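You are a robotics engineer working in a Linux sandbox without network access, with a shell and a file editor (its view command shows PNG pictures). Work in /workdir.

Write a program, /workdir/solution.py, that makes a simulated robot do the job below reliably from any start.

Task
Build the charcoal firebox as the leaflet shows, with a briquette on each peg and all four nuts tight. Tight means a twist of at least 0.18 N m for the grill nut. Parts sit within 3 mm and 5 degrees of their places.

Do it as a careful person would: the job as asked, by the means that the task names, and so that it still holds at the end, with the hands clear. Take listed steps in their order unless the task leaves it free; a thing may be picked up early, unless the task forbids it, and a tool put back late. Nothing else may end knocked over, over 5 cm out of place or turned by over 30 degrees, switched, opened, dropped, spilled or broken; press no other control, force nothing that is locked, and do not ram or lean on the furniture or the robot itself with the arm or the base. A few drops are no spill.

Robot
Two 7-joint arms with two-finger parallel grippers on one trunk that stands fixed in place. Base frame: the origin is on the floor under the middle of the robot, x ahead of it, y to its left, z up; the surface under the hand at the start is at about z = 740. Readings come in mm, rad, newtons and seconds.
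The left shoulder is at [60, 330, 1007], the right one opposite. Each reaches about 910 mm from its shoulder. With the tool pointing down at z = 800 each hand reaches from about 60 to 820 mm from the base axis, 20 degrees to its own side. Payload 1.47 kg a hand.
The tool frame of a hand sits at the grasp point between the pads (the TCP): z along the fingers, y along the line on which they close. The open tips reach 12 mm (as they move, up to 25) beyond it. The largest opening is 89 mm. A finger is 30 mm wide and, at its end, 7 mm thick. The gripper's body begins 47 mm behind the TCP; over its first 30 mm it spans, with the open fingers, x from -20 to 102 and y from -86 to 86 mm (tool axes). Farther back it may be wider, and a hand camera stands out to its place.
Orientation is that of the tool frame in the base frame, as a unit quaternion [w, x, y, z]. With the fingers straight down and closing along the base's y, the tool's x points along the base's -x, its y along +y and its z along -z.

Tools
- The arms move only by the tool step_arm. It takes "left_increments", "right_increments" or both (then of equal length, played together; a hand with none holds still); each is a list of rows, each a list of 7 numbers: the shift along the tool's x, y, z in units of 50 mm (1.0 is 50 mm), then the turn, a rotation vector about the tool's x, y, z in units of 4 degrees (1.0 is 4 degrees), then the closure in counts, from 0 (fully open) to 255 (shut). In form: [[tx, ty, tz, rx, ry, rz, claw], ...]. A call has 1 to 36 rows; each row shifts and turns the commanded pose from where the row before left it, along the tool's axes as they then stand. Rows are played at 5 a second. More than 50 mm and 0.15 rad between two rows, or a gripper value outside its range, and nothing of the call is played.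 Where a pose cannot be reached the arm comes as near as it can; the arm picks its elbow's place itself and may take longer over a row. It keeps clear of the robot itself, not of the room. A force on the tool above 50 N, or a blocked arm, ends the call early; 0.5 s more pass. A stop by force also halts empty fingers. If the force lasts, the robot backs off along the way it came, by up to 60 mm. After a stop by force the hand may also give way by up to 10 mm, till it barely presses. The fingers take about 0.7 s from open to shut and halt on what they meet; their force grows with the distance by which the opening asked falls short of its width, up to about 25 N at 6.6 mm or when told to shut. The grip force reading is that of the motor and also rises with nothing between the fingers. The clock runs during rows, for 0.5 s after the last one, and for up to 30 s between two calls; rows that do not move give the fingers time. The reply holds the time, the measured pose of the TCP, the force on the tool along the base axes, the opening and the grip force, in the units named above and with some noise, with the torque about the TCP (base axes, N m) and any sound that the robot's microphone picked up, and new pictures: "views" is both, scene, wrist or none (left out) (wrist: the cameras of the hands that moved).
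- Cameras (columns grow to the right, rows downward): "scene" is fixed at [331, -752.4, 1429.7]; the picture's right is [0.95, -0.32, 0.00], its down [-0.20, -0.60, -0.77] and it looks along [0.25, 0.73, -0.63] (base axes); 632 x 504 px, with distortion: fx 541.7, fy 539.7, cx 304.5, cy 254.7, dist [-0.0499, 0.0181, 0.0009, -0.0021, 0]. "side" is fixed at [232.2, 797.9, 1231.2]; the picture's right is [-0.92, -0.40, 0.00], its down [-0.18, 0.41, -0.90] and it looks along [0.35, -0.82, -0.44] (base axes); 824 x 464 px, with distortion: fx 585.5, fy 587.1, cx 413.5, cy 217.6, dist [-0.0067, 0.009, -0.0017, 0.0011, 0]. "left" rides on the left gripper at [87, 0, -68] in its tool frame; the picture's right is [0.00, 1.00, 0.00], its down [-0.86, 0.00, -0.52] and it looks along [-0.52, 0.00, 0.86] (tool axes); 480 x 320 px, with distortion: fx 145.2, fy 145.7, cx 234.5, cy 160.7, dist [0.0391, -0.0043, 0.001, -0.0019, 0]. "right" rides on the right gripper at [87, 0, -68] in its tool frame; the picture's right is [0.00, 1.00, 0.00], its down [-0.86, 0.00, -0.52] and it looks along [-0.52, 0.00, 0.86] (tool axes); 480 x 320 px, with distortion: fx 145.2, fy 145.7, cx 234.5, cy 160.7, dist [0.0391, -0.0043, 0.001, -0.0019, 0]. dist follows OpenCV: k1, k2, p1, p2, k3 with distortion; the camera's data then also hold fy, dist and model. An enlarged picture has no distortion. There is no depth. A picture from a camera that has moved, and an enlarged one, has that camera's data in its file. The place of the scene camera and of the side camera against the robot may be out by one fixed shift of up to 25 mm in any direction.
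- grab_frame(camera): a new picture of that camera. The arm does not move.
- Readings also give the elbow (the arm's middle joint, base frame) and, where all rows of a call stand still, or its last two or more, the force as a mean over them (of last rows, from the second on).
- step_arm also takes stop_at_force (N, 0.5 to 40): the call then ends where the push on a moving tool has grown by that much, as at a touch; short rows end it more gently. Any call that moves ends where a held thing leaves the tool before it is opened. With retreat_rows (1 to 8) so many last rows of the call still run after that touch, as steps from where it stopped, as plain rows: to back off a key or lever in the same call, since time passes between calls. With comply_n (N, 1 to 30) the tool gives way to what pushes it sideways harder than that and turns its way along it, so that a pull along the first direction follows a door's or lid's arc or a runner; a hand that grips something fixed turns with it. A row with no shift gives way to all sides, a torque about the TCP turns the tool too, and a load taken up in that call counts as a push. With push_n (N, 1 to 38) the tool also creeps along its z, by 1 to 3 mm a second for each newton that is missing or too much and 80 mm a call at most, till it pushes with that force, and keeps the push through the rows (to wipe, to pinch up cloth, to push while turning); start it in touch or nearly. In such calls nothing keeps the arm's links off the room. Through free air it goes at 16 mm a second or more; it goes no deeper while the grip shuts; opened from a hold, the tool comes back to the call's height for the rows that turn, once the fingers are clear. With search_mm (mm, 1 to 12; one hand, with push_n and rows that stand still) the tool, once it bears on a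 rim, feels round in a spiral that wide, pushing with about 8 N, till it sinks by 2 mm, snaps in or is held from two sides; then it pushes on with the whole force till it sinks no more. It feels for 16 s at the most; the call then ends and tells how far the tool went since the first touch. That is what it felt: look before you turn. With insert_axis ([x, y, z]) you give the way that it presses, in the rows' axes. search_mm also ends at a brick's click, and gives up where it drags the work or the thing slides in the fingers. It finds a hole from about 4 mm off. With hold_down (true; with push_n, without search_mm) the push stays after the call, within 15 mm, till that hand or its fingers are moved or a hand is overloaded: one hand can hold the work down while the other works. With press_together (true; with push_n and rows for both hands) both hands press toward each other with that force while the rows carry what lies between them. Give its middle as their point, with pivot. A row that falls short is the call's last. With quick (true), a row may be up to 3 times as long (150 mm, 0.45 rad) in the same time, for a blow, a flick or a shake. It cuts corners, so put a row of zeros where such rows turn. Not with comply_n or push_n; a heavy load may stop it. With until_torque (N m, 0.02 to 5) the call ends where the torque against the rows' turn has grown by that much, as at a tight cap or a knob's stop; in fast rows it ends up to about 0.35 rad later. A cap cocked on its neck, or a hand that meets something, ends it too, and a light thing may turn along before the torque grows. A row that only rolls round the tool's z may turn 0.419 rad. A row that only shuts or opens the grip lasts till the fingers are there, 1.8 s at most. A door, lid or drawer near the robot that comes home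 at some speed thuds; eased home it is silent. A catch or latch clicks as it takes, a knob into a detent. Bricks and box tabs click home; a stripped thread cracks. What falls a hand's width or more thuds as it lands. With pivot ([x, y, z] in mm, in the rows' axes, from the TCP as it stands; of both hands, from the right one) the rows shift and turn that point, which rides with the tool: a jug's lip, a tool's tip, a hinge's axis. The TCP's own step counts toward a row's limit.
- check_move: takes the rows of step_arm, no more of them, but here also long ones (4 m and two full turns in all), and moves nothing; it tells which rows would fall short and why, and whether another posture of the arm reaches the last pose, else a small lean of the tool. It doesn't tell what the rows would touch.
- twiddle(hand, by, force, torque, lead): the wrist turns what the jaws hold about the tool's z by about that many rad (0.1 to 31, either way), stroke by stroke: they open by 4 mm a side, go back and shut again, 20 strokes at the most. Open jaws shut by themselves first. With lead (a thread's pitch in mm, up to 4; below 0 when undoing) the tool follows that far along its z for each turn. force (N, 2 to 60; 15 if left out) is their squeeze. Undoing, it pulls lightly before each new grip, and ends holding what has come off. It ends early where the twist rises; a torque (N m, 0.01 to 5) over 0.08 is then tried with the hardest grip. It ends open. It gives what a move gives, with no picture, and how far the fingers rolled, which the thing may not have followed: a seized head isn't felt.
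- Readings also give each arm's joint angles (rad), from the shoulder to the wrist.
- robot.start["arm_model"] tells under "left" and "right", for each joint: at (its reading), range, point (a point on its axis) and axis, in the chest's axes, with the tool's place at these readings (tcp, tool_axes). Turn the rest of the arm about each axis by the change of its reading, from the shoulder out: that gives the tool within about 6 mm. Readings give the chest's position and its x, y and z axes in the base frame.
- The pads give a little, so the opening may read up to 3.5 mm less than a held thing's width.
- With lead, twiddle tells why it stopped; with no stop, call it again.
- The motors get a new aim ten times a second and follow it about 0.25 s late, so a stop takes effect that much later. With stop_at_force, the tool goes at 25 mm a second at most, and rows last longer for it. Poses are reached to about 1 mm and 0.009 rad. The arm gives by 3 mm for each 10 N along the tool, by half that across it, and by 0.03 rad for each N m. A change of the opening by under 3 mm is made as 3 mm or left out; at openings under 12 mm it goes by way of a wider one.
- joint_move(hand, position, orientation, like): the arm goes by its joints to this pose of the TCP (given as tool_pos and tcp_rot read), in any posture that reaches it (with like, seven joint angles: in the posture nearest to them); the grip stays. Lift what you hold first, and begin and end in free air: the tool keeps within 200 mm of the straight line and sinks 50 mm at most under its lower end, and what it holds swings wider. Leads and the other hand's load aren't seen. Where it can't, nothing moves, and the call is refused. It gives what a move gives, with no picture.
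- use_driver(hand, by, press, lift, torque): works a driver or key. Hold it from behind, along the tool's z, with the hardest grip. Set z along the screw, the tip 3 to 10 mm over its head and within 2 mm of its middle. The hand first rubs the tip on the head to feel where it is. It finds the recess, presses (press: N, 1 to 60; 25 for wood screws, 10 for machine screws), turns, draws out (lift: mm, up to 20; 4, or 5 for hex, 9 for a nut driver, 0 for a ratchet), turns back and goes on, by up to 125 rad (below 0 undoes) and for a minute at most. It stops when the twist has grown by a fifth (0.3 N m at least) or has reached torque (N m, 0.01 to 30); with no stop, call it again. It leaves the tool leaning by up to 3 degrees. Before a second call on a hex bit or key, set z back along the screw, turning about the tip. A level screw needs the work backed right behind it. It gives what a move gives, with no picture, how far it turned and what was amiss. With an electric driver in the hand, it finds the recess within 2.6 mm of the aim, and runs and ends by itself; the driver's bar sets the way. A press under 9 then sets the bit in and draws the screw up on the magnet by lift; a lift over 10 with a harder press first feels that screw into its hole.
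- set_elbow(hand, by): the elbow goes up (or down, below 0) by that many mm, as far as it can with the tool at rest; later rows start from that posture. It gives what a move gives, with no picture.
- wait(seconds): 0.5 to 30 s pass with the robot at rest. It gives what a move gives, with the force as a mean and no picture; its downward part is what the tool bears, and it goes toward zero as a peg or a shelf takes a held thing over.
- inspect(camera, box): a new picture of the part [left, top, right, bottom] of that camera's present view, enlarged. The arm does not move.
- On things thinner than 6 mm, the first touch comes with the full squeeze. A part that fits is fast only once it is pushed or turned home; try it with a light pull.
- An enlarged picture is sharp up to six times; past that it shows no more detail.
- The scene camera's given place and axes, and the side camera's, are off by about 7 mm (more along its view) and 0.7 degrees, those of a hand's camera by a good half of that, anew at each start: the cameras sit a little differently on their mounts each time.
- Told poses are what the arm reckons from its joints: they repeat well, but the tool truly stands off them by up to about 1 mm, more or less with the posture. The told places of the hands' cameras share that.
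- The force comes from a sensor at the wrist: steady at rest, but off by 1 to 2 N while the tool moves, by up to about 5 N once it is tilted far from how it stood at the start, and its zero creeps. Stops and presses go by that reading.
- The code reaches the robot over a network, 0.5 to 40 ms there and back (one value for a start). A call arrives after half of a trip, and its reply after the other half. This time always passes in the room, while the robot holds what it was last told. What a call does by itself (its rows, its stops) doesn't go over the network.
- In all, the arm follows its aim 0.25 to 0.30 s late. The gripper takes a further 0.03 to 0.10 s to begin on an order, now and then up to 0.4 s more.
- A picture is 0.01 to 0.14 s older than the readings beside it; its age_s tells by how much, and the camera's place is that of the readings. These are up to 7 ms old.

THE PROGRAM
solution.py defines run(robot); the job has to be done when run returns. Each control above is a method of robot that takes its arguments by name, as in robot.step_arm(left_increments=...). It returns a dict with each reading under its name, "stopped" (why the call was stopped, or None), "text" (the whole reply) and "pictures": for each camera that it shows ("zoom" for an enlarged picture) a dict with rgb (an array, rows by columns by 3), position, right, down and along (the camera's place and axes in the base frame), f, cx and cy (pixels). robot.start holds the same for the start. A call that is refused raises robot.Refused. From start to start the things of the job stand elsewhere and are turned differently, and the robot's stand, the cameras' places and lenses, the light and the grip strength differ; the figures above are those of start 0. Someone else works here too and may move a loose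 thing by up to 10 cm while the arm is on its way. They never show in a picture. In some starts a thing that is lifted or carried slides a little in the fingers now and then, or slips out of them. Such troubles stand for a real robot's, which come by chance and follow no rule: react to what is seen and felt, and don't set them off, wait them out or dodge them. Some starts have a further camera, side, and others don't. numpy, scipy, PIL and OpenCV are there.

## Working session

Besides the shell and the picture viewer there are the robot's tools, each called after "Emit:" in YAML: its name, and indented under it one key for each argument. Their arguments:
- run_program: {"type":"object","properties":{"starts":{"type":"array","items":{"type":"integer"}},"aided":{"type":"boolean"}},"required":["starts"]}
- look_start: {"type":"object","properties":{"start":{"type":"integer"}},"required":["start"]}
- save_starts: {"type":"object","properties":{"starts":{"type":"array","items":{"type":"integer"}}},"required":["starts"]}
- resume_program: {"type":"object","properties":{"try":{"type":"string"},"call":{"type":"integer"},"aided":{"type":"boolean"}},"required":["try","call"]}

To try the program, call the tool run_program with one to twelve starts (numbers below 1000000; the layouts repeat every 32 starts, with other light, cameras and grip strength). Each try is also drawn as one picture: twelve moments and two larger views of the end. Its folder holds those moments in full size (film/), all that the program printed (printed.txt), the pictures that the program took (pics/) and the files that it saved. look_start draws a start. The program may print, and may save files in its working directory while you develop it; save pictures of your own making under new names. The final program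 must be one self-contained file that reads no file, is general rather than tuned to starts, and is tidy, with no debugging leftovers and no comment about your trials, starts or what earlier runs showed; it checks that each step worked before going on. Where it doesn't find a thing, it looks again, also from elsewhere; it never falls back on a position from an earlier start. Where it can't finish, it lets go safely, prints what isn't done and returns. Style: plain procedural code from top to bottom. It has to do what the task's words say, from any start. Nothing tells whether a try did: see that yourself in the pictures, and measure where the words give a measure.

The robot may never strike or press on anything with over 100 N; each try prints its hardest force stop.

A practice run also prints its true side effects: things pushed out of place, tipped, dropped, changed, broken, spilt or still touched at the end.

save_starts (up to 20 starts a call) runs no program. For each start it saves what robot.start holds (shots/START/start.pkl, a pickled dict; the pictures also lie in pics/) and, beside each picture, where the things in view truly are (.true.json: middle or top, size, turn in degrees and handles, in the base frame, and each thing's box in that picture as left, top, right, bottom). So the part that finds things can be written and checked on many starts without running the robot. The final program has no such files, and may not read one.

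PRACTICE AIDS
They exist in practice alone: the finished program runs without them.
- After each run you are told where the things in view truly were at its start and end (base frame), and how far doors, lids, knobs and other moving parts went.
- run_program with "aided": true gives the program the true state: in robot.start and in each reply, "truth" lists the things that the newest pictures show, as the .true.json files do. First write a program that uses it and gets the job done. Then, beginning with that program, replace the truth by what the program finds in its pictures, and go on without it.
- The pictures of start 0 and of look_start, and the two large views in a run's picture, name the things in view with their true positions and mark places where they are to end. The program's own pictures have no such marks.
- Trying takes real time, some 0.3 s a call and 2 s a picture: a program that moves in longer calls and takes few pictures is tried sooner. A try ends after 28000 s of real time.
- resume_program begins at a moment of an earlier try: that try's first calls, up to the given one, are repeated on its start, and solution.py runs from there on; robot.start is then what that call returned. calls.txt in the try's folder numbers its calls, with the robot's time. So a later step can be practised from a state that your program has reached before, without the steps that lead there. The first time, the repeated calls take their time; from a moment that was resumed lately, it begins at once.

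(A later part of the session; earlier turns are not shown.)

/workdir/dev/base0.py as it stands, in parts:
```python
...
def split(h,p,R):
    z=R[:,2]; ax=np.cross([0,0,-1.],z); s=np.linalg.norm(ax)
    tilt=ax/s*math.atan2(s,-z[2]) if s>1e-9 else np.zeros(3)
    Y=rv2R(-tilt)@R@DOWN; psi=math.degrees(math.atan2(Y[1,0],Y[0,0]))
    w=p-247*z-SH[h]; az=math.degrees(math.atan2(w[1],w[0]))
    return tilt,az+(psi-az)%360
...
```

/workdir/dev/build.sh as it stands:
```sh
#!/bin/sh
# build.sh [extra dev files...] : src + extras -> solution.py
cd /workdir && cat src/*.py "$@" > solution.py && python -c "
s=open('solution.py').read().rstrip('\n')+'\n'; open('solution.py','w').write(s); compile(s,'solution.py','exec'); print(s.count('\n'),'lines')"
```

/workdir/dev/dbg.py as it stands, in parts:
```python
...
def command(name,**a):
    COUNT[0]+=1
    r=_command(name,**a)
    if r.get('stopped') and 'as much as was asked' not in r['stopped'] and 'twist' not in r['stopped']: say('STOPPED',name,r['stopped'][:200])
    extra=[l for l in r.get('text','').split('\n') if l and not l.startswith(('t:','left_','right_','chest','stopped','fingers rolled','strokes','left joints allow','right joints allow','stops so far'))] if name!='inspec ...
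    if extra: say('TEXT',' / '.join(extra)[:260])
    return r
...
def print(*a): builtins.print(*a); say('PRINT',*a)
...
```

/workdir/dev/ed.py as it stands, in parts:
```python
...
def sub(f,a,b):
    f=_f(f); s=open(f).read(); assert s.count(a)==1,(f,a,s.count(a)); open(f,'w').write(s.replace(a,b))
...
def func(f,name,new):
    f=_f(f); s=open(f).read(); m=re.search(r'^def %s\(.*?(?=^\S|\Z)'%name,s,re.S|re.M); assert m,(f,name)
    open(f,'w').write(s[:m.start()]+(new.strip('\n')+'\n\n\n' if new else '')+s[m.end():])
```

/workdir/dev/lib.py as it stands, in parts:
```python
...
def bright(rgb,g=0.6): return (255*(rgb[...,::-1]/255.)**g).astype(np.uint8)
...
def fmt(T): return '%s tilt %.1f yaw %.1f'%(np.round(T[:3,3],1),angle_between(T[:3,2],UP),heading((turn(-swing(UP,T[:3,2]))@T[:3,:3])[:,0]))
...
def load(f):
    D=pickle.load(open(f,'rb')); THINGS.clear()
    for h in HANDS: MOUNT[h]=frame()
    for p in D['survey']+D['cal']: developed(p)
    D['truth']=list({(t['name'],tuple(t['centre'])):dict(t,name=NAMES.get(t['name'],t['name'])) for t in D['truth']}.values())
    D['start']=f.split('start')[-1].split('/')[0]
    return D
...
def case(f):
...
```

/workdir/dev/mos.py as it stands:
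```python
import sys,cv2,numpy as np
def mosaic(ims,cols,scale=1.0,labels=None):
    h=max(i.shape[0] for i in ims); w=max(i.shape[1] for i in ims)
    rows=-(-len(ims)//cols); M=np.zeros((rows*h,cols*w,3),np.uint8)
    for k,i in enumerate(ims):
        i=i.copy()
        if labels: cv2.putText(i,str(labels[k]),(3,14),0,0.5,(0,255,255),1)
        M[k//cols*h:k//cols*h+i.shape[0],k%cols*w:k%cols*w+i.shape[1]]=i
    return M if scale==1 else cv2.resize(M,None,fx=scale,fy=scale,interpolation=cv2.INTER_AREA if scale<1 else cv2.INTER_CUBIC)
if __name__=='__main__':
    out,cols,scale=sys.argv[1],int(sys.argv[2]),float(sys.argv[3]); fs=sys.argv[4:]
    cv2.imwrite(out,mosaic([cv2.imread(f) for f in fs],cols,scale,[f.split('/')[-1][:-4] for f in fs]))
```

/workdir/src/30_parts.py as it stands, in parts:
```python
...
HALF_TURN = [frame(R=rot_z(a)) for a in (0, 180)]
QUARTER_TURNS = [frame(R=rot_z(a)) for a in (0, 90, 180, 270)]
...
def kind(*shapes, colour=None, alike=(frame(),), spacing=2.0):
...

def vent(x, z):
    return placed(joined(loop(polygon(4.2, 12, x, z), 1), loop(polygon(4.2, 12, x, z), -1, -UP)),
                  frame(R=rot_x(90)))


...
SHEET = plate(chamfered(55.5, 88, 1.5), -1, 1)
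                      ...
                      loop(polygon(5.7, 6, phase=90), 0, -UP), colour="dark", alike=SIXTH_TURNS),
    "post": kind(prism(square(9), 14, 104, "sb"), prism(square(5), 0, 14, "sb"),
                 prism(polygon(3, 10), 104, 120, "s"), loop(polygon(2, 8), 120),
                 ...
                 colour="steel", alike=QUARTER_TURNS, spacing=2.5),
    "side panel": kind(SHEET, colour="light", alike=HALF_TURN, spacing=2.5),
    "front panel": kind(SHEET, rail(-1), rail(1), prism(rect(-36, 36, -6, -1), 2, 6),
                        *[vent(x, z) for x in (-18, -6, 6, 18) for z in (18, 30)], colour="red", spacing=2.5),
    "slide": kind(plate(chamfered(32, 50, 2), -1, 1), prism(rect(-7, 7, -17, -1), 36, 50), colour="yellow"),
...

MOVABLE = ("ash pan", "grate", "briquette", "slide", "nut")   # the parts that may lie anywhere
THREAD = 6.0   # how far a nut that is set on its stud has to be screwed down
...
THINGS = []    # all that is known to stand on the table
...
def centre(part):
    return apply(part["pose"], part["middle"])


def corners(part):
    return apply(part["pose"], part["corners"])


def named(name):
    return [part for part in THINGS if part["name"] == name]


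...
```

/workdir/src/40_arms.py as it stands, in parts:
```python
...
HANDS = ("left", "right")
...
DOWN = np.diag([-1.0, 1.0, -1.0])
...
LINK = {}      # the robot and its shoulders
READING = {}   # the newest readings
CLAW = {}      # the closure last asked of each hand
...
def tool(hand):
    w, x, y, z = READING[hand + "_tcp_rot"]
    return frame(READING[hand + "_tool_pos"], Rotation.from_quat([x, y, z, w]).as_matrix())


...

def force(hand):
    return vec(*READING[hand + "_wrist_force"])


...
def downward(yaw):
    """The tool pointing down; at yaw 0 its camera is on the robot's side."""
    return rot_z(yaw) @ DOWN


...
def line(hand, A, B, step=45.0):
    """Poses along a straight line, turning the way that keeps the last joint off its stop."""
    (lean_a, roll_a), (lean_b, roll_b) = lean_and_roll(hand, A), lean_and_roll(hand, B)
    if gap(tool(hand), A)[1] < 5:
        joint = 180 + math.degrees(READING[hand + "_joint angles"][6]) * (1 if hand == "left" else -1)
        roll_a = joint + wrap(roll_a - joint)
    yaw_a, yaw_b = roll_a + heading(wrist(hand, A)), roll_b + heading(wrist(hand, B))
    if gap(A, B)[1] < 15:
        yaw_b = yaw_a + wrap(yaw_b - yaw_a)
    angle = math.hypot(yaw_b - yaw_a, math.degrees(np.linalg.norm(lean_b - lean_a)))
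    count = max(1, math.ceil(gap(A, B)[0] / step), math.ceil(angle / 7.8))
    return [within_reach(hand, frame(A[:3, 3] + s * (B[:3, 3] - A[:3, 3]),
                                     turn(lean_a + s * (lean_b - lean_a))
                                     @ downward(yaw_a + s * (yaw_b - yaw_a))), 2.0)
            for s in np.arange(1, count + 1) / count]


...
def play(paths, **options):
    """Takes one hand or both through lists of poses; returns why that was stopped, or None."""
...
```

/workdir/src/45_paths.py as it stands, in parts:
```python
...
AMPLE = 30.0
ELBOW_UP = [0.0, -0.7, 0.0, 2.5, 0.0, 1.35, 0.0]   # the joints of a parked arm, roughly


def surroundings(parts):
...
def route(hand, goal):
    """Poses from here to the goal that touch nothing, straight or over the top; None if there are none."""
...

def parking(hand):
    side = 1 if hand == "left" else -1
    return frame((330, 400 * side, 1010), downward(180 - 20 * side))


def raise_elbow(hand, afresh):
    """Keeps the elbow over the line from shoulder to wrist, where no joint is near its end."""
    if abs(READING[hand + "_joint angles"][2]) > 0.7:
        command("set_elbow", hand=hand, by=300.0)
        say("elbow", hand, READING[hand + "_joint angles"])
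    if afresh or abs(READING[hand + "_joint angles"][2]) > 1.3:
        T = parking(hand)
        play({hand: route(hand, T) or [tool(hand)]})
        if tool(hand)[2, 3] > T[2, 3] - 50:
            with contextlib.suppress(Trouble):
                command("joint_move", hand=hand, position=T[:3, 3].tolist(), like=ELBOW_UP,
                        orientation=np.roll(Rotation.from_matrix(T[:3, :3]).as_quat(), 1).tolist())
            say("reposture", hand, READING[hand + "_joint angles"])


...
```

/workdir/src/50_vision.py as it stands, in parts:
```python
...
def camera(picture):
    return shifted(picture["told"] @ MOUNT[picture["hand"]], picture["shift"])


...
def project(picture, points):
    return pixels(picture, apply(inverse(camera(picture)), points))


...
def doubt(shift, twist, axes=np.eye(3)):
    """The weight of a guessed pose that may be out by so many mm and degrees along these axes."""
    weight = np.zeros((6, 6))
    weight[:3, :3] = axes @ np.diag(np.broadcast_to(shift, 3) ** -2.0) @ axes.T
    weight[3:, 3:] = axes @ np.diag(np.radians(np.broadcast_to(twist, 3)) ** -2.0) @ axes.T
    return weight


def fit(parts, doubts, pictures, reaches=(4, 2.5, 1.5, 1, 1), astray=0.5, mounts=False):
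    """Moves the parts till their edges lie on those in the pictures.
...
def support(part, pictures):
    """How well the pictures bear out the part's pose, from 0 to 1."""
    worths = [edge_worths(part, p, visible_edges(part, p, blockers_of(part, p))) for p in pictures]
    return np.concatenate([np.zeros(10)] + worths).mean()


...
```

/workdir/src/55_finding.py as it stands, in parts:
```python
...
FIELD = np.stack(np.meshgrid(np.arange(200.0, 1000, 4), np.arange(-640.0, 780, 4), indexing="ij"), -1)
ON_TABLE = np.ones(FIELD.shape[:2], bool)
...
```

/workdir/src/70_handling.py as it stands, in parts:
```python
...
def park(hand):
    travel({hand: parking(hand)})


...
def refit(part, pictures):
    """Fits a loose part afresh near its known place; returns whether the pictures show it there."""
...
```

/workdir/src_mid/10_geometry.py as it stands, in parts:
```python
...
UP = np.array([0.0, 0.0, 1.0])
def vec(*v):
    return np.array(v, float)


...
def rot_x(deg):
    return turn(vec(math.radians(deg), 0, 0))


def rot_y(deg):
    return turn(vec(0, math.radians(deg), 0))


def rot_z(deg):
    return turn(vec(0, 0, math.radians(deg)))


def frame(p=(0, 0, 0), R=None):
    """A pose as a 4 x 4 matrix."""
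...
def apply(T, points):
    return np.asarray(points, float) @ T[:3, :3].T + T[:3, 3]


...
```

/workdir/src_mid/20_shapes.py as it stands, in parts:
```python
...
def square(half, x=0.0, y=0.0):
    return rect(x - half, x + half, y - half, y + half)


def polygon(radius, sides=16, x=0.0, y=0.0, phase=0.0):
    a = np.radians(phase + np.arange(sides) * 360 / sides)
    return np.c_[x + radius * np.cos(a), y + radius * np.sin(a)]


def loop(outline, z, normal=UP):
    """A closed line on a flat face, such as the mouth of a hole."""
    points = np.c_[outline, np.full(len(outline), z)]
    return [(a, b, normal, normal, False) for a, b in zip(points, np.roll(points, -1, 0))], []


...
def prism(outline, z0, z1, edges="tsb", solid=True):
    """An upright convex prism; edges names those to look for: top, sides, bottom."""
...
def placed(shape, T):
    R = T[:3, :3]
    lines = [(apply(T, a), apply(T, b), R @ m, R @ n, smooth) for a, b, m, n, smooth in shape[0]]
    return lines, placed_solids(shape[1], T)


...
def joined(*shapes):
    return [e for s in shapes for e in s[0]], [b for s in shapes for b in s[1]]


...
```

View /workdir/pics/a.png

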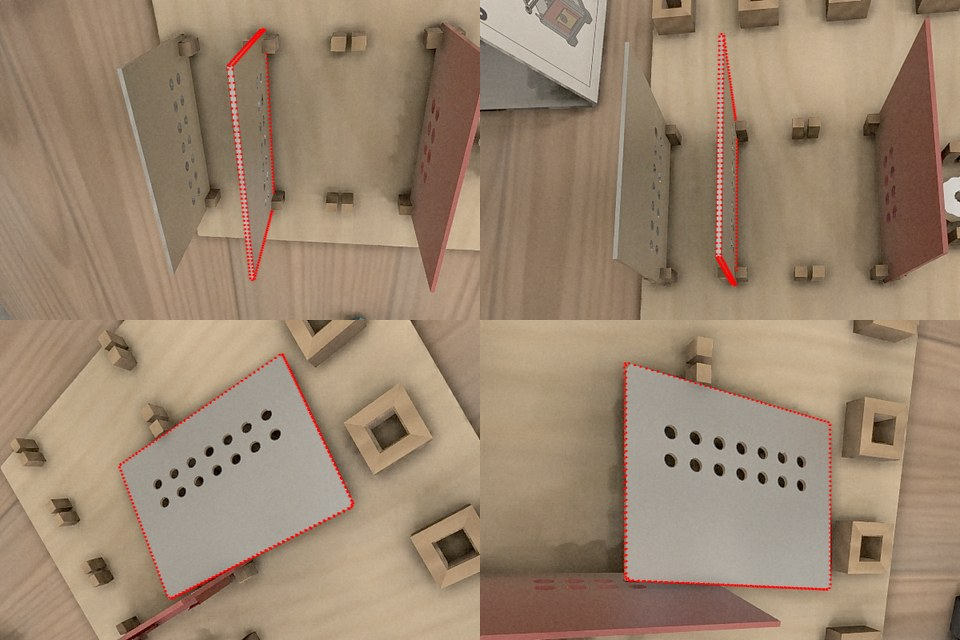

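```bash
cd /workdir && cat > dev/m1.py <<'E'
from lib import *
def rectify(p,T,xs,zs,y=0,s=6):
    X,Z=np.meshgrid(np.arange(xs[0],xs[1],1/s),np.arange(zs[1],zs[0],-1/s))
    P=apply(T,np.stack([X,np.full_like(X,y),Z],-1)); uv=project(p,P).astype(np.float32)
    return cv2.remap(bright(p['rgb']),uv,None,cv2.INTER_CUBIC)
say=lambda *a:None
import lib; lib.say=say
part,pics=case('035_start112/case_0506_refit.pkl')
part=[t for t in THINGS if t['name']=='side panel' and 'place' not in t][0]
refit(part,pics); print(fmt(part['pose']))
ims=[]
for p in pics:
    y=1 if (camera(p)[:3,3]-centre(part))@part['pose'][:3,1]>0 else -1
    im=rectify(p,part['pose'],(-60,60),(-5,93),y,4); ims.append(im)
    g=im.mean(2); m=(g<np.median(g)*0.72).astype(np.uint8)
    n,l,st,c=cv2.connectedComponentsWithStats(m)
    print([(round(c[i][0]/4-60,1),round(93-c[i][1]/4,1),round(np.sqrt(st[i][4]/np.pi)/4,1)) for i in range(1,n) if 150<st[i][4]<900])
part,pics=case('035_start117/case_0580_refit.pkl')
part=[t for t in THINGS if t['name']=='post' and 'place' not in t and t['pose'][2,2]<.5][0]
part['pose']=part['pose']@frame((0,0,118),rot_x(180))
fit([part],[doubt(3,3)],pics,(2,1.5,1,1)); print(support(part,pics))
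for p in pics:
    T=max([part['pose']@S for S in QUARTER_TURNS],key=lambda T:T[2,1])
    im=rectify(p,T,(-15,15),(-6,26),6,12); 
    for x in range(-15,16,5): cv2.line(im,((x+15)*12,0),((x+15)*12,12),(0,0,255))
    for z in range(-5,26,5): cv2.line(im,(0,(26-z)*12),(12,(26-z)*12),(0,0,255))
    ims.append(im)
H=max(i.shape[0] for i in ims); W=max(i.shape[1] for i in ims)
ims=[cv2.copyMakeBorder(i,0,H-i.shape[0],0,W-i.shape[1],0) for i in ims]
cv2.imwrite('/workdir/pics/a.png',np.vstack([np.hstack(ims[:2]),np.hstack(ims[2:])]))
E
cd dev && python m1.py
```

```text
[624.7 188.  776.6] tilt 102.7 yaw 95.5
[(np.float64(-35.8), np.float64(63.7), np.float64(2.8)), (np.float64(-23.8), np.float64(63.7), np.float64(2.8)), (np.float64(0.0), np.float64(63.8), np.float64(2.9)), (np.float64(11.9), np.float64(63.9), np.float64(2.9)), (np.float64(23.9), np.float64(63.9), np.float64(2.9)), (np.float64(-11.9), np.float64(63.7), np.float64(2.8)), (np.float64(35.8), np.float64(63.8), np.float64(2.8)), (np.float64(-35.8), np.float64(51.7), np.float64(2.9)), (np.float64(-24.0), np.float64(51.7), np.float64(2.8)), (np.float64(-0.0), np.float64(51.8), np.float64(2.9)), (np.float64(12.0), np.float64(51.9), np.float64(3.0)), (np.float64(23.9), np.float64(51.9), np.float64(2.9)), (np.float64(35.8), np.float64(51.9), np.float64(2.9)), (np.float64(-12.1), np.float64(51.7), np.float64(2.8))]
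[(np.float64(-35.9), np.float64(63.9), np.float64(2.9)), (np.float64(-11.8), np.float64(63.8), np.float64(2.8)), (np.float64(0.1), np.float64(63.8), np.float64(2.8)), (np.float64(24.1), np.float64(63.9), np.float64(2.9)), (np.float64(36.0), np.float64(63.8), np.float64(2.9)), (np.float64(-23.8), np.float64(63.7), np.float64(2.8)), (np.float64(12.1), np.float64(63.8), np.float64(2.8)), (np.float64(-35.8), np.float64(51.9), np.float64(2.9)), (np.float64(23.9), np.float64(51.9), np.float64(3.0)), (np.float64(36.1), np.float64(51.8), np.float64(2.8)), (np.float64(-23.6), np.float64(51.8), np.float64(2.7)), (np.float64(-11.7), np.float64(51.8), np.float64(2.8)), (np.float64(0.2), np.float64(51.9), np.float64(2.8)), (np.float64(12.0), np.float64(51.9), np.float64(2.9))]
0.6699333195587408
```

View /workdir/pics/a.png

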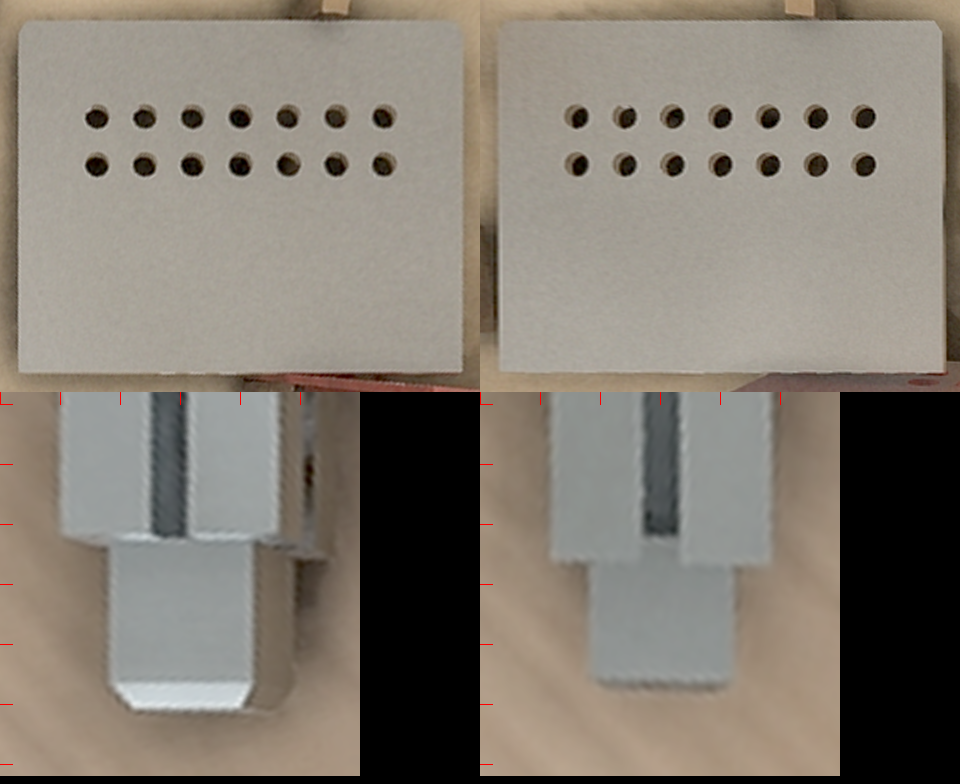

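```bash
cd /workdir && cp -r src src_035 && cat dev/ed.py && cat > dev/kin.py <<'E'
import pickle,numpy as np
from scipy.spatial.transform import Rotation as Ro
M=pickle.load(open('/workdir/shots/0/start.pkl','rb'))['arm_model']
def fk(hand,q,all=False):
    m=M[hand]; T=np.eye(4); Ts=[]
    for a,p,ax,qi in zip(m['at'],m['point'],m['axis'],q):
        R=Ro.from_rotvec(np.array(ax)*(qi-a)).as_matrix(); J=np.eye(4); J[:3,:3]=R; J[:3,3]=np.array(p)-R@p
        T=T@J; Ts.append(T)
    E=np.eye(4); E[:3,3]=m['tcp']; E[:3,:3]=np.array(m['tool_axes']).T
    T=T@E; T[2,3]+=1007
    return T
E
cd dev && python - <<'E'
from lib import *
from kin import *
print(fmt(fk('left',[0.672,-0.346,-0.274,2.18,-0.096,1.297,-2.704])@frame(R=DOWN)))
for h in HANDS:
  for q in ([0,-0.7,0,2.5,0,1.35,0],[0,-0.7,0,2.5,0,0.3,0],[0,-0.7,0,2.5,0,0,0],[0,-0.5,0,2.7,0,0.3,0],[0,-0.6,0,2.8,0,0.3,0],[0,-0.6,0,2.9,0,0.4,0],[0,-0.7,0,3.0,0,0.4,0]):
    T=fk(h,q); print(h,q,fmt(T@frame(R=DOWN)),np.round(T[:3,2],2))
for q in ([1.719,0.302,-2.199,2.084,-2.887,-1.25,2.201],[1.049,1.3,-1.117,0.431,-2.089,-1.635,3.047]): print(fmt(fk('left',q)@frame(R=DOWN)))
E
cd /workdir; cat runs/035_start*/log.txt runs/034_start*/log.txt | grep " elbow \(left\|right\)" | sed 's/.*\[//; s/\]//' | python -c "
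import sys,numpy as np
Q=np.array([[float(x) for x in l.split(',')] for l in sys.stdin]); print(len(Q))
for lo,hi in ((-2,-.3),(-.3,0),(0,.3),(.3,.6),(.6,1),(1,3)):
    m=(Q[:,5]>=lo)&(Q[:,5]<hi); print(lo,hi,m.sum(),'|J3|',np.percentile(abs(Q[m,2]),[50,90]).round(2),'|J5|',np.percentile(abs(Q[m,4]),[50,90]).round(2))
"; grep -c reposture runs/03[45]_start*/log.txt; grep -h reposture runs/03[45]_start*/log.txt | cut -c12- | head -40
```

```text
import re
def sub(f,a,b):
    f=_f(f); s=open(f).read(); assert s.count(a)==1,(f,a,s.count(a)); open(f,'w').write(s.replace(a,b))
def _f(f):
    import glob; return glob.glob('/workdir/src/%s*'%f)[0]
def func(f,name,new):
    f=_f(f); s=open(f).read(); m=re.search(r'^def %s\(.*?(?=^\S|\Z)'%name,s,re.S|re.M); assert m,(f,name)
    open(f,'w').write(s[:m.start()]+(new.strip('\n')+'\n\n\n' if new else '')+s[m.end():])
[ 417.5  198.7 1034.5] tilt 0.0 yaw -0.1
left [0, -0.7, 0, 2.5, 0, 1.35, 0] [ 336.4  330.  1015. ] tilt 0.5 yaw 180.0 [-0.01  0.   -1.  ]
left [0, -0.7, 0, 2.5, 0, 0.3, 0] [ 514.1  330.  1203.5] tilt 59.7 yaw 180.0 [ 0.86 -0.   -0.51]
left [0, -0.7, 0, 2.5, 0, 0, 0] [ 520.3  330.  1280.4] tilt 76.9 yaw 180.0 [ 0.97 -0.   -0.23]
left [0, -0.5, 0, 2.7, 0, 0.3, 0] [496.8 330.  998. ] tilt 36.7 yaw 180.0 [ 0.6  0.  -0.8]
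left [0, -0.6, 0, 2.8, 0, 0.3, 0] [469.  330.  987.2] tilt 36.7 yaw 180.0 [ 0.6  0.  -0.8]
left [0, -0.6, 0, 2.9, 0, 0.4, 0] [419.1 330.  917.3] tilt 25.3 yaw 180.0 [ 0.43  0.   -0.9 ]
left [0, -0.7, 0, 3.0, 0, 0.4, 0] [392.6 330.  903.7] tilt 25.3 yaw 180.0 [ 0.43  0.   -0.9 ]
right [0, -0.7, 0, 2.5, 0, 1.35, 0] [ 336.5 -330.  1015.2] tilt 0.5 yaw 180.0 [-0.01  0.   -1.  ]
right [0, -0.7, 0, 2.5, 0, 0.3, 0] [ 513.9 -330.  1203.6] tilt 59.7 yaw 180.0 [ 0.86  0.   -0.5 ]
right [0, -0.7, 0, 2.5, 0, 0, 0] [ 520.2 -330.  1280.5] tilt 76.9 yaw 180.0 [ 0.97  0.   -0.23]
right [0, -0.5, 0, 2.7, 0, 0.3, 0] [ 496.7 -330.   998.2] tilt 36.8 yaw 180.0 [ 0.6  0.  -0.8]
right [0, -0.6, 0, 2.8, 0, 0.3, 0] [ 469.  -330.   987.3] tilt 36.8 yaw 180.0 [ 0.6  0.  -0.8]
right [0, -0.6, 0, 2.9, 0, 0.4, 0] [ 419.1 -330.   917.4] tilt 25.3 yaw 180.0 [ 0.43  0.   -0.9 ]
right [0, -0.7, 0, 3.0, 0, 0.4, 0] [ 392.6 -330.   903.9] tilt 25.3 yaw 180.0 [ 0.43  0.   -0.9 ]
[ 331.2  401.  1011.8] tilt 0.1 yaw 159.6
[ 410.9 -112.4  877.3] tilt 0.2 yaw 136.6
664
-2 -0.3 84 |J3| [0.78 1.98] |J5| [1.81 2.87]
-0.3 0 13 |J3| [1.56 1.79] |J5| [0.52 2.86]
0 0.3 125 |J3| [0.55 0.97] |J5| [0.71 0.97]
0.3 0.6 136 |J3| [0.68 1.07] |J5| [0.71 1.09]
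0.6 1 151 |J3| [0.66 1.63] |J5| [0.43 0.92]
1 3 155 |J3| [0.42 0.84] |J5| [0.2  0.52]
runs/034_start104/log.txt:4
runs/034_start105/log.txt:4
runs/034_start106/log.txt:2
runs/034_start107/log.txt:7
runs/034_start108/log.txt:5
runs/034_start109/log.txt:5
runs/034_start110/log.txt:4
runs/034_start111/log.txt:14
runs/035_start112/log.txt:0
runs/035_start113/log.txt:2
runs/035_start114/log.txt:5
runs/035_start115/log.txt:2
runs/035_start116/log.txt:6
runs/035_start117/log.txt:12
runs/035_start118/log.txt:2
runs/035_start119/log.txt:2
 reposture left [0.232, -0.754, -0.365, 2.505, -0.253, 1.365, -0.332]
 reposture right [0.262, -0.764, -0.386, 2.506, -0.269, 1.368, -0.314]
 reposture right [0.265, -0.771, -0.387, 2.51, -0.276, 1.368, -0.311]
 reposture left [0.264, -0.766, -0.389, 2.506, -0.271, 1.368, -0.319]
 reposture right [0.262, -0.764, -0.389, 2.505, -0.267, 1.368, -0.319]
 reposture left [0.258, -0.768, -0.382, 2.508, -0.271, 1.368, -0.314]
 reposture left [0.262, -0.763, -0.387, 2.505, -0.269, 1.37, -0.319]
 reposture right [0.262, -0.766, -0.386, 2.506, -0.269, 1.368, -0.321]
 reposture left [0.262, -0.766, -0.389, 2.505, -0.269, 1.372, -0.323]
 reposture left [0.269, -0.764, -0.391, 2.505, -0.272, 1.372, -0.314]
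 reposture right [0.267, -0.77, -0.389, 2.508, -0.276, 1.37, -0.309]
 reposture left [0.265, -0.763, -0.389, 2.505, -0.269, 1.37, -0.318]
 reposture left [0.262, -0.766, -0.387, 2.508, -0.269, 1.367, -0.321]
 reposture left [0.26, -0.763, -0.384, 2.506, -0.267, 1.368, -0.318]
 reposture left [0.267, -0.768, -0.391, 2.508, -0.272, 1.368, -0.316]
 reposture left [0.262, -0.766, -0.386, 2.506, -0.272, 1.37, -0.318]
 reposture left [0.265, -0.77, -0.389, 2.506, -0.272, 1.372, -0.316]
 reposture left [0.267, -0.77, -0.389, 2.508, -0.274, 1.37, -0.312]
 reposture left [0.265, -0.763, -0.389, 2.505, -0.272, 1.372, -0.316]
 reposture left [0.265, -0.771, -0.393, 2.508, -0.272, 1.37, -0.314]
 reposture left [0.269, -0.761, -0.394, 2.501, -0.269, 1.374, -0.319]
 reposture right [0.264, -0.77, -0.387, 2.508, -0.272, 1.37, -0.314]
 reposture left [0.264, -0.764, -0.386, 2.506, -0.272, 1.37, -0.316]
 reposture left [0.265, -0.763, -0.391, 2.505, -0.269, 1.37, -0.314]
 reposture left [0.265, -0.766, -0.386, 2.508, -0.272, 1.37, -0.318]
 reposture left [0.264, -0.764, -0.389, 2.506, -0.269, 1.368, -0.318]
 reposture left [0.264, -0.766, -0.386, 2.506, -0.271, 1.37, -0.314]
 reposture right [0.264, -0.764, -0.386, 2.508, -0.274, 1.37, -0.312]
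 reposture left [0.269, -0.764, -0.389, 2.506, -0.271, 1.372, -0.314]
 reposture left [0.269, -0.77, -0.391, 2.508, -0.272, 1.37, -0.318]
 reposture left [0.262, -0.764, -0.384, 2.506, -0.269, 1.372, -0.318]
 reposture left [0.269, -0.771, -0.393, 2.508, -0.276, 1.37, -0.311]
 reposture left [0.264, -0.764, -0.389, 2.505, -0.271, 1.37, -0.318]
 reposture left [0.274, -0.773, -0.394, 2.508, -0.278, 1.37, -0.309]
 reposture right [0.267, -0.763, -0.391, 2.503, -0.271, 1.372, -0.316]
 reposture left [0.264, -0.764, -0.387, 2.505, -0.271, 1.372, -0.319]
 reposture left [0.265, -0.763, -0.389, 2.503, -0.272, 1.374, -0.316]
 reposture left [0.265, -0.768, -0.389, 2.506, -0.272, 1.372, -0.318]
 reposture left [0.267, -0.766, -0.391, 2.505, -0.272, 1.372, -0.311]
 reposture left [0.265, -0.766, -0.386, 2.506, -0.271, 1.372, -0.314]
```

```bash
cd /workdir/dev && python - <<'E'
from lib import *
import lib
for d in sorted(glob.glob('/workdir/runs/03[45]_start*')):
    f=sorted(glob.glob(d+'/state_*.pkl'))[0]; case(f); P=FIELD[ON_TABLE]
    c=named('cloth'); l=named('leaflet')
    print(d[-12:],P.min(0),P.max(0),'cloth',[np.round(centre(x)) for x in c],'leaf',[np.round(corners(x).min(0)) for x in l])
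E
cd /workdir; python - <<'E'
import cv2,numpy as np
ims=[cv2.resize(cv2.imread('/workdir/shots/%d/pics/000_scene.png'%s),(420,330)) for s in (0,3,7,12,17,21)]
cv2.imwrite('pics/a.png',np.vstack([np.hstack(ims[:3]),np.hstack(ims[3:])]))
E
```

```text
034_start104 [ 224. -620.] [936. 764.] cloth [array([601., 670., 778.])] leaf [array([ 814., -106.,  740.])]
034_start105 [ 224. -628.] [936. 688.] cloth [array([606., 530., 778.])] leaf [array([ 806., -258.,  740.])]
034_start106 [ 224. -628.] [936. 728.] cloth [array([603., 572., 778.])] leaf [array([ 798., -226.,  740.])]
034_start107 [ 224. -560.] [932. 764.] cloth [array([608., 691., 778.])] leaf [array([806., -30., 740.])]
034_start108 [ 224. -628.] [936. 764.] cloth [array([606., 637., 778.])] leaf [array([ 818., -154.,  740.])]
034_start109 [ 224. -616.] [936. 764.] cloth [array([603., 665., 778.])] leaf [array([814., -82., 740.])]
034_start110 [ 224. -628.] [932. 688.] cloth [array([651., 528., 778.])] leaf [array([ 854., -206.,  740.])]
034_start111 [ 232. -628.] [936. 736.] cloth [array([651., 584., 778.])] leaf [array([ 862., -146.,  740.])]
035_start112 [ 228. -628.] [940. 688.] cloth [array([599., 530., 778.])] leaf [array([ 818., -250.,  740.])]
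035_start113 [ 200. -628.] [920. 692.] cloth [array([599., 537., 778.])] leaf [array([ 818., -210.,  740.])]
035_start114 [ 224. -628.] [936. 744.] cloth [array([603., 582., 778.])] leaf [array([ 798., -206.,  740.])]
035_start115 [ 228. -608.] [936. 764.] cloth [array([646., 669., 778.])] leaf [array([ 846., -106.,  740.])]
035_start116 [ 224. -628.] [936. 676.] cloth [array([603., 524., 778.])] leaf [array([ 802., -314.,  740.])]
035_start117 [ 224. -624.] [940. 764.] cloth [array([647., 665., 778.])] leaf [array([866., -94., 740.])]
035_start118 [ 228. -620.] [936. 764.] cloth [array([648., 669., 778.])] leaf [array([ 866., -106.,  740.])]
035_start119 [ 228. -628.] [936. 728.] cloth [array([643., 580., 778.])] leaf [array([ 854., -190.,  740.])]
```

View /workdir/pics/a.png

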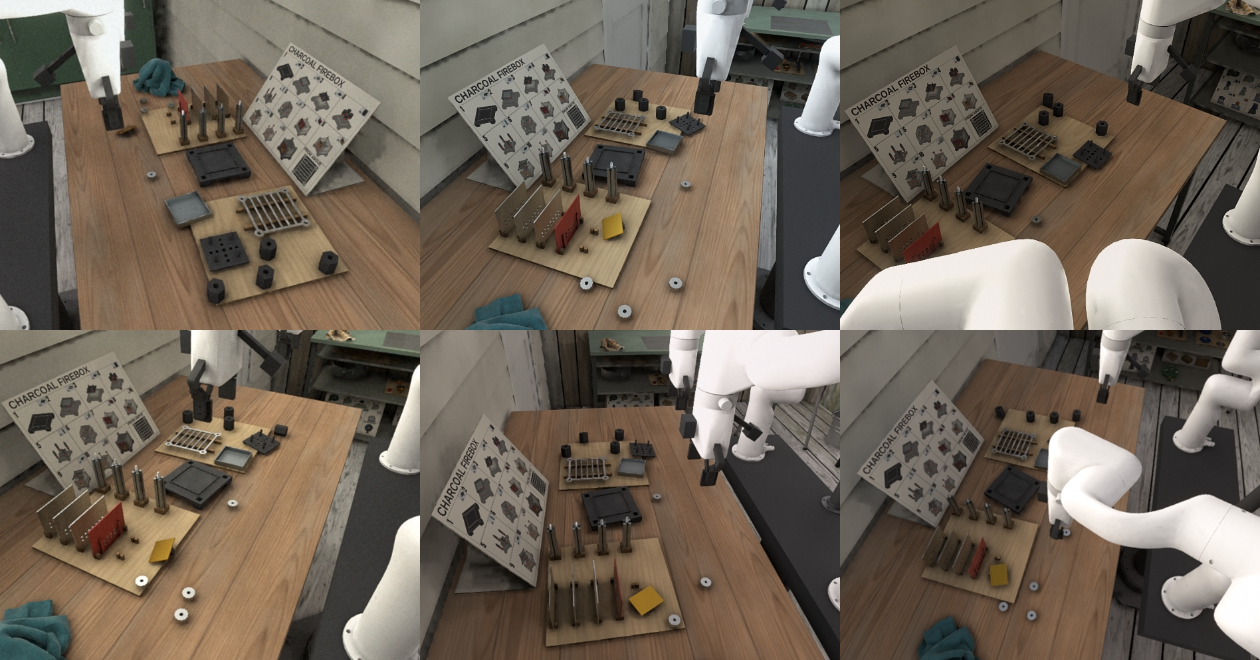

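```bash
cd /workdir/dev && python - <<'E'
from ed import *
sub('30','''def vent(x, z):
    return placed(joined(loop(polygon(4.2, 12, x, z), 1), loop(polygon(4.2, 12, x, z), -1, -UP)),
                  frame(R=rot_x(90)))''','''def vents(radius, sides, columns, rows):
    rims = [polygon(radius, sides, x, z) for x in columns for z in rows]
    return placed(joined(*[loop(rim, face, face * UP) for rim in rims for face in (1, -1)]), frame(R=rot_x(90)))''')
sub('30','''*[vent(x, z) for x in (-18, -6, 6, 18) for z in (18, 30)], colour="red", spacing=2.5),''','''vents(4.2, 12, (-18, -6, 6, 18), (18, 30)), colour="red", spacing=2.5),''')
sub('30','''kind(SHEET, colour="light", alike=HALF_TURN, spacing=2.5),''','''kind(SHEET, vents(3.0, 8, range(-36, 37, 12), (24, 36)), colour="light", alike=HALF_TURN, spacing=2.5),''')
sub('30','''prism(square(9), 14, 104, "sb"), prism(square(5), 0, 14, "sb"),''','''prism(square(9), 14, 104, "sb"), prism(square(6), 2, 14, "sb"), prism(square(4.6), 0, 2, "b"),''')
sub('30','''MOVABLE = (''','''# Turns after which a part shows nearly, but not quite, as it did.
REVERSALS = {"post": [frame((0, 0, 118), rot_y(180))], "side panel": [frame((0, 0, 88), rot_y(180))],
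             "front panel": [frame((0, 0, 88), rot_y(180)), frame((0, 0, 88), rot_x(180)), frame(R=rot_z(180))]}
MOVABLE = (''')
sub('45','''ELBOW_UP = [0.0, -0.7, 0.0, 2.5, 0.0, 1.35, 0.0]   # the joints of a parked arm, roughly
''','''ELBOW_UP = [0.0, -0.7, 0.0, 2.5, 0.0, 1.35, 0.0]        # the joints of a parked arm, roughly
WRIST_STRAIGHT = [0.0, -0.7, 0.0, 2.5, 0.0, 0.3, 0.0]   # those of an arm that points ahead
''')
func('45','parking','''
def parking(hand):
    return frame((310, 510 if hand == "left" else -510, 1010), downward(180))
''')
func('45','raise_elbow','''
def by_joints(hand, T, like):
    with contextlib.suppress(Trouble):
        command("joint_move", hand=hand, position=T[:3, 3].tolist(), like=like,
                orientation=np.roll(Rotation.from_matrix(T[:3, :3]).as_quat(), 1).tolist())
    say("reposture", hand, joints(hand))


def mend_posture(hand, afresh):
    """Keeps the elbow up and the wrist bent downward, where no joint is near its end."""
    if abs(joints(hand)[2]) > 0.7 and joints(hand)[5] > 0.4:
        command("set_elbow", hand=hand, by=300.0)
        say("elbow", hand, joints(hand))
    if afresh or abs(joints(hand)[2]) > 1.3 or abs(joints(hand)[4]) > 1.7:
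        play({hand: route(hand, parking(hand)) or [tool(hand)]})
        if tool(hand)[2, 3] > parking(hand)[2, 3] - 50:
            by_joints(hand, parking(hand), ELBOW_UP)
            if joints(hand)[5] < 0:
                by_joints(hand, frame(LINK[hand] + (454, 0, 196), rot_y(-60) @ downward(180)), WRIST_STRAIGHT)
                by_joints(hand, parking(hand), ELBOW_UP)
''')
sub('45','raise_elbow(hand, afresh)\n        paths','mend_posture(hand, afresh)\n        paths')
sub('45','READING[hand + "_joint angles"])\n        if exactly','joints(hand))\n        if exactly')
sub('40','''def force(hand):''','''def joints(hand):
    return READING[hand + "_joint angles"]


def force(hand):''')
sub('40','math.degrees(READING[hand + "_joint angles"][6])','math.degrees(joints(hand)[6])')
E
cat > t20.py <<'E'
def run(robot):
    chest = vec(*robot.start["chest position"])
    LINK.update(robot=robot, left=chest + (60, 330, 0), right=chest + (60, -330, 0), lenses=robot.start["pictures"])
    READING.update(robot.start); CLAW.update(left=0.0, right=0.0)
    for hand in HANDS:
        park(hand); say('parked',joints(hand))
        by_joints(hand,parking(hand),ELBOW_UP)
        s=1 if hand=='left' else -1
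        for like in ([1.719*s, 0.302, -2.199*s, 2.084, -2.887*s, -1.25, 2.201*s],[0,-0.7,0,2.5,2.9,-1.35,2.9],[0,-0.7,0,2.5,-2.9,-1.35,-2.9]):
            say('flip')
            by_joints(hand, frame(LINK[hand] + (454, 0, 196), rot_y(-60) @ downward(180)), like)
            park0=play({hand:route(hand,parking(hand))}); say('at park',park0,joints(hand),fmt(tool(hand)@frame(R=DOWN)))
            by_joints(hand,parking(hand),like)
            say('mend')
            mend_posture(hand,False); say('after',joints(hand),fmt(tool(hand)@frame(R=DOWN)))
E
cd .. && echo "RESUME,LAST=None,99" > dev/cfg.py && dev/build.sh dev/dbg.py dev/cfg.py dev/t20.py
```

```text
2252 lines
```

Emit:
run_program:
  starts: [113]

```text
start 113: the program ran to its end; ended at 85 s after 31 calls; force stops 0; side effects: none; picture: runs/036_start113/film.png
truly, at the start (base frame, mm): cast iron hearth middle [624.0, -46.0, 755.0], turned -79.0 degrees; corner post middle [595.0, 118.0, 810.0], turned -88.0 degrees; corner post middle [657.0, 120.0, 810.0], turned -88.0 degrees; corner post middle [719.0, 123.0, 810.0], turned -88.0 degrees; corner post middle [781.0, 125.0, 810.0], turned -88.0 degrees; side panel middle [681.0, 271.0, 792.0], turned -88.0 degrees; side panel middle [729.0, 273.0, 792.0], turned -88.0 degrees; side panel middle [777.0, 275.0, 792.0], turned -88.0 degrees; front panel middle [631.0, 270.0, 792.0], turned -88.0 degrees; draft slide middle [569.0, 287.0, 757.0], turned -151.0 degrees; ash pan middle [532.0, -247.0, 756.0], turned -15.0 degrees; fire grate middle [475.0, -367.0, 763.0], turned 89.0 degrees; hex briquette middle [554.0, -477.0, 760.0], turned -90.0 degrees; hex briquette middle [698.0, -456.0, 765.0], turned -5.0 degrees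; hex briquette middle [764.0, -358.0, 768.0], turned 171.0 degrees; hex briquette middle [581.0, -367.0, 768.0], turned 72.0 degrees
truly, at the end (base frame, mm): cast iron hearth middle [624.0, -46.0, 755.0], turned -79.0 degrees; corner post middle [595.0, 118.0, 810.0], turned -88.0 degrees; corner post middle [657.0, 120.0, 810.0], turned -88.0 degrees; corner post middle [719.0, 123.0, 810.0], turned -88.0 degrees; corner post middle [781.0, 125.0, 810.0], turned -88.0 degrees; side panel middle [681.0, 271.0, 792.0], turned -88.0 degrees; side panel middle [729.0, 273.0, 792.0], turned -88.0 degrees; side panel middle [777.0, 275.0, 792.0], turned -88.0 degrees; front panel middle [631.0, 270.0, 792.0], turned -88.0 degrees; draft slide middle [569.0, 287.0, 757.0], turned -151.0 degrees; ash pan middle [532.0, -247.0, 756.0], turned -15.0 degrees; fire grate middle [475.0, -367.0, 763.0], turned 89.0 degrees; hex briquette middle [554.0, -477.0, 760.0], turned -90.0 degrees; hex briquette middle [698.0, -456.0, 765.0], turned -5.0 degrees; hex briquette middle [764.0, -358.0, 768.0], turned 171.0 degrees; hex briquette middle [581.0, -367.0, 768.0], turned 72.0 degrees
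```

```bash
cd /workdir && cut -c1-170 runs/036_start113/log.txt | head -70; python - <<'E'
import pickle
for s in range(32):
    d=pickle.load(open('/workdir/shots/%d/start.pkl'%s,'rb')); 
    if s%4==1: print(s,d['left_tool_pos'],d['right_tool_pos'],d['left_tcp_rot'],d['chest position'])
E
```

```text
   1    5.6 parked [-0.335, -0.607, -0.229, 2.445, -0.138, 1.295, -0.483]
   2    6.6 reposture left [-0.134, -0.641, -0.384, 2.438, -0.237, 1.314, -0.386]
   2    6.6 flip
   3   11.7 reposture left [1.855, 0.63, -2.513, 2.042, -1.96, -0.909, 2.133]
   4   14.0 at park None [1.325, 0.131, -2.053, 1.977, -3.019, -1.225, 2.368] [ 310.8  511.4 1010.8] tilt 0.2 yaw 179.9
   5   14.8 reposture left [1.326, 0.141, -2.056, 1.986, -3.012, -1.222, 2.361]
   5   14.8 mend
   7   20.7 reposture left [-0.127, -0.646, -0.391, 2.44, -0.241, 1.316, -0.387]
   7   20.7 after [-0.127, -0.646, -0.391, 2.44, -0.241, 1.316, -0.387] [ 309.6  509.7 1010.5] tilt 0.1 yaw 179.8
   7   20.7 flip
   8   22.6 reposture left [-0.01, -0.702, 0.01, 2.505, 0.028, 0.295, -0.023]
   9   24.9 at park None [-0.169, -0.635, -0.361, 2.442, -0.216, 1.306, -0.41] [ 310.4  510.1 1010.2] tilt 0.3 yaw 179.9
  10   30.4 reposture left [0.302, -0.091, -0.866, 1.981, 3.067, -1.222, 2.604]
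  10   30.4 mend
  12   37.3 reposture left [-0.122, -0.641, -0.396, 2.436, -0.241, 1.318, -0.384]
  12   37.3 after [-0.122, -0.641, -0.396, 2.436, -0.241, 1.318, -0.384] [ 310.2  510.1 1010.3] tilt 0.1 yaw 180.0
  12   37.3 flip
  13   39.2 reposture left [-0.023, -0.702, 0.023, 2.503, 0.031, 0.295, -0.019]
  14   41.6 at park None [-0.175, -0.627, -0.361, 2.438, -0.211, 1.304, -0.417] [ 310.8  511.1 1009.2] tilt 0.3 yaw 179.9
  15   42.4 reposture left [-0.131, -0.641, -0.393, 2.438, -0.236, 1.314, -0.393]
  15   42.4 mend
  15   42.4 after [-0.131, -0.641, -0.393, 2.438, -0.236, 1.314, -0.393] [ 310.2  510.5 1010.3] tilt 0.3 yaw 179.9
  16   43.5 TEXT right hand out of reach, approached as far as the arm can: row 1
  16   43.5 elbow right [1.117, -0.403, -0.654, 2.227, -0.255, 1.25, -2.557]
  17   49.1 parked [-0.038, -0.667, -0.463, 2.436, -0.286, 1.33, -0.337]
  18   50.0 reposture right [-0.12, -0.646, -0.4, 2.44, -0.241, 1.314, -0.382]
  18   50.0 flip
  19   54.2 reposture right [-1.85, 0.634, 2.51, 2.04, 1.96, -0.911, -2.131]
  20   56.6 at park None [-1.831, 0.97, 2.026, 2.082, 2.306, -1.614, -2.731] [ 311.  -510.7 1010.5] tilt 0.3 yaw -179.9
  21   57.4 reposture right [-1.855, 0.932, 2.018, 2.084, 2.328, -1.585, -2.761]
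  21   57.4 mend
  23   63.7 reposture right [-0.126, -0.642, -0.396, 2.44, -0.239, 1.312, -0.382]
  23   63.7 after [-0.126, -0.642, -0.396, 2.44, -0.239, 1.312, -0.382] [ 310.1 -510.5 1009.7] tilt 0.2 yaw 179.7
  23   63.7 flip
  24   65.7 reposture right [-0.016, -0.702, 0.016, 2.508, 0.017, 0.286, -0.005]
  25   68.0 at park None [-0.162, -0.632, -0.368, 2.435, -0.225, 1.311, -0.41] [ 310.1 -511.5 1011.1] tilt 0.1 yaw -179.7
  26   72.9 reposture right [0.26, -0.086, -0.827, 1.979, 3.074, -1.22, 2.599]
  26   72.9 mend
  28   79.5 reposture right [-0.108, -0.648, -0.407, 2.438, -0.25, 1.319, -0.377]
  28   79.5 after [-0.108, -0.648, -0.407, 2.438, -0.25, 1.319, -0.377] [ 309.7 -509.9 1010.3] tilt 0.0 yaw -179.9
  28   79.5 flip
  29   81.4 reposture right [-0.019, -0.7, 0.021, 2.505, 0.033, 0.291, -0.017]
  30   83.7 at park None [-0.176, -0.628, -0.36, 2.438, -0.218, 1.306, -0.417] [ 310.1 -512.5 1010. ] tilt 0.2 yaw -179.8
  31   84.6 reposture right [-0.126, -0.646, -0.393, 2.44, -0.244, 1.314, -0.387]
  31   84.6 mend
  31   84.6 after [-0.126, -0.646, -0.393, 2.44, -0.244, 1.314, -0.387] [ 309.9 -510.2 1009.9] tilt 0.2 yaw -179.7
1 [305.1, 646.5, 1080.6] [384.0, -75.7, 1064.0] [0.0, 0.0, 1.0, 0.0] [0.1, 0.0, 1007.1]
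5 [414.0, 209.4, 1052.4] [451.2, -101.6, 991.4] [0.001, -0.002, 1.0, -0.001] [-0.2, 0.0, 1007.0]
9 [478.1, 633.2, 1001.5] [418.6, -197.6, 1021.1] [0.001, -0.001, 1.0, 0.0] [-0.0, 0.0, 1007.0]
13 [384.7, 256.7, 1076.8] [438.6, -148.2, 1023.2] [0.0, -0.001, 1.0, 0.0] [-0.2, -0.1, 1007.0]
17 [442.0, 135.9, 1026.4] [410.3, -214.2, 1026.9] [0.0, 0.0, 1.0, 0.0] [0.1, -0.1, 1007.0]
21 [462.2, 301.8, 1009.2] [440.9, -140.2, 1058.0] [0.002, 0.0, 1.0, 0.0] [0.0, 0.0, 1007.1]
25 [465.2, 262.6, 1000.7] [382.8, -83.3, 1091.3] [0.001, 0.001, 1.0, 0.0] [0.1, 0.0, 1007.0]
29 [386.1, 255.6, 1070.7] [440.5, -142.3, 1052.2] [0.001, 0.0, 1.0, 0.0] [0.0, -0.2, 1006.9]
```

```bash
cd /workdir && for f in runs/03[0-5]_start*/log.txt; do awk -v f=$(echo $f | cut -d/ -f2) '/ shut /{t=$2; n++} / plan /{p=$4" "$5} /slipped|has turned/{print f, $2-t, $0} / grip \[/{ s=$0; sub(/.*grip \[/,"",s); gsub(/[\[\]]/," ",s); split(s,a," "); if (a[1]^2+a[3]^2>25 || a[5]^2>36) print f, $2-t, "  slide", p, a[1],a[3],a[5],a[7]} END{print f,"picks",n}' $f; done | sed 's/PRINT Looking again, as//' | cut -c1-120 | awk '/picks/{t+=$3; next} {print} END{print "picks",t}'
```

```text
030_start100 10.3   88  132.8 PRINT Looking again: the ash pan slipped out of the fingers.
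030_start101 33.4   slide ash pan -0.6 6.3 -0.3 
030_start101 2.7   slide grate right 4.4 26.8 17.2 
030_start101 3.6  119  182.1 PRINT Looking again: the grate slipped out of the fingers.
030_start101 12.8   slide side panel -0.3 7.4 0.6 
030_start101 2.6  509  700.5 PRINT Looking again: the nut slipped out of the fingers.
030_start102 2.6   65  102.2 PRINT Looking again: the nut slipped out of the fingers.
030_start103 2.5   40   67.5 PRINT Looking again: the nut slipped out of the fingers.
030_start96 2.7   slide ash pan -1.4 9.3 -0. 
030_start96 2.7   slide grate right 2.5 27.7 14.4 
030_start96 3.7  127  172.5 PRINT Looking again: the grate slipped out of the fingers.
030_start96 41.5   slide briquette right -0.4 -14.8 -0. 
030_start96 37.5   slide briquette left -0.1 -11.5 -0.9 
030_start96 90.8   slide briquette left 0.4 -9.5 -0.3 
030_start96 27.7   slide briquette left -0.9 -16.4 -0.3 
030_start96 20.9   slide briquette left 0.4 -18.2 -0.2 
030_start96 19.9   slide briquette left -1.2 -15.8 0.1 
030_start96 21.4   slide briquette left -1. -18.6 -1. 
030_start96 39.4   slide briquette left -0.8 -11.8 -0.5 
030_start96 94.6   slide briquette left -0.7 -7.7 -0.7 
030_start96 26.7   slide briquette left 0.2 -16.2 -0.3 
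030_start96 115.8   slide briquette left -1. -5. -0.8 
030_start98 3.9   62   96.2 PRINT Looking again: the nut slipped out of the fingers.
030_start98 2.2   82  116.9 PRINT Looking again: the nut slipped out of the fingers.
030_start98 4  103  139.8 PRINT Looking again: the nut slipped out of the fingers.
030_start99 2.8   slide briquette right 0.7 11. 0.3 
030_start99 14.7   slide slide left -2. -0.1 16.3 
034_start105 2.7   slide slide left -14. 19.6 23.1 
034_start107 3.4  636  996.9  the slide slipped out of the fingers.
034_start107 2.8   slide slide left -5.9 11. 1. 
035_start112 11.2  465  679.0  the side panel slipped out of the fingers.
035_start112 12.4   slide side panel -0.4 5. 0. 0.66
035_start117 5  535  795.9  the post slipped out of the fingers.
035_start117 3.2   slide post left 16.8 1.2 -0.1 0.54
035_start117 10.1  821 1265.7  the slide slipped out of the fingers.
035_start117 48.1 1080 1703.1  the slide slipped out of the fingers.
035_start117 4 1104 1748.4  the slide slipped out of the fingers.
035_start118 4.8  244  384.2  the briquette slipped out of the fingers.
035_start118 3.3  943 1939.3  the nut slipped out of the fingers.
035_start119 3.1   slide side panel -24.4 -10.7 -2.9 0.49
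035_start119 12.5   slide side panel 25. 9.3 3.4 0.73
035_start119 44.1   slide side panel 14.5 -22.6 -31.6 0.58
picks 410
```

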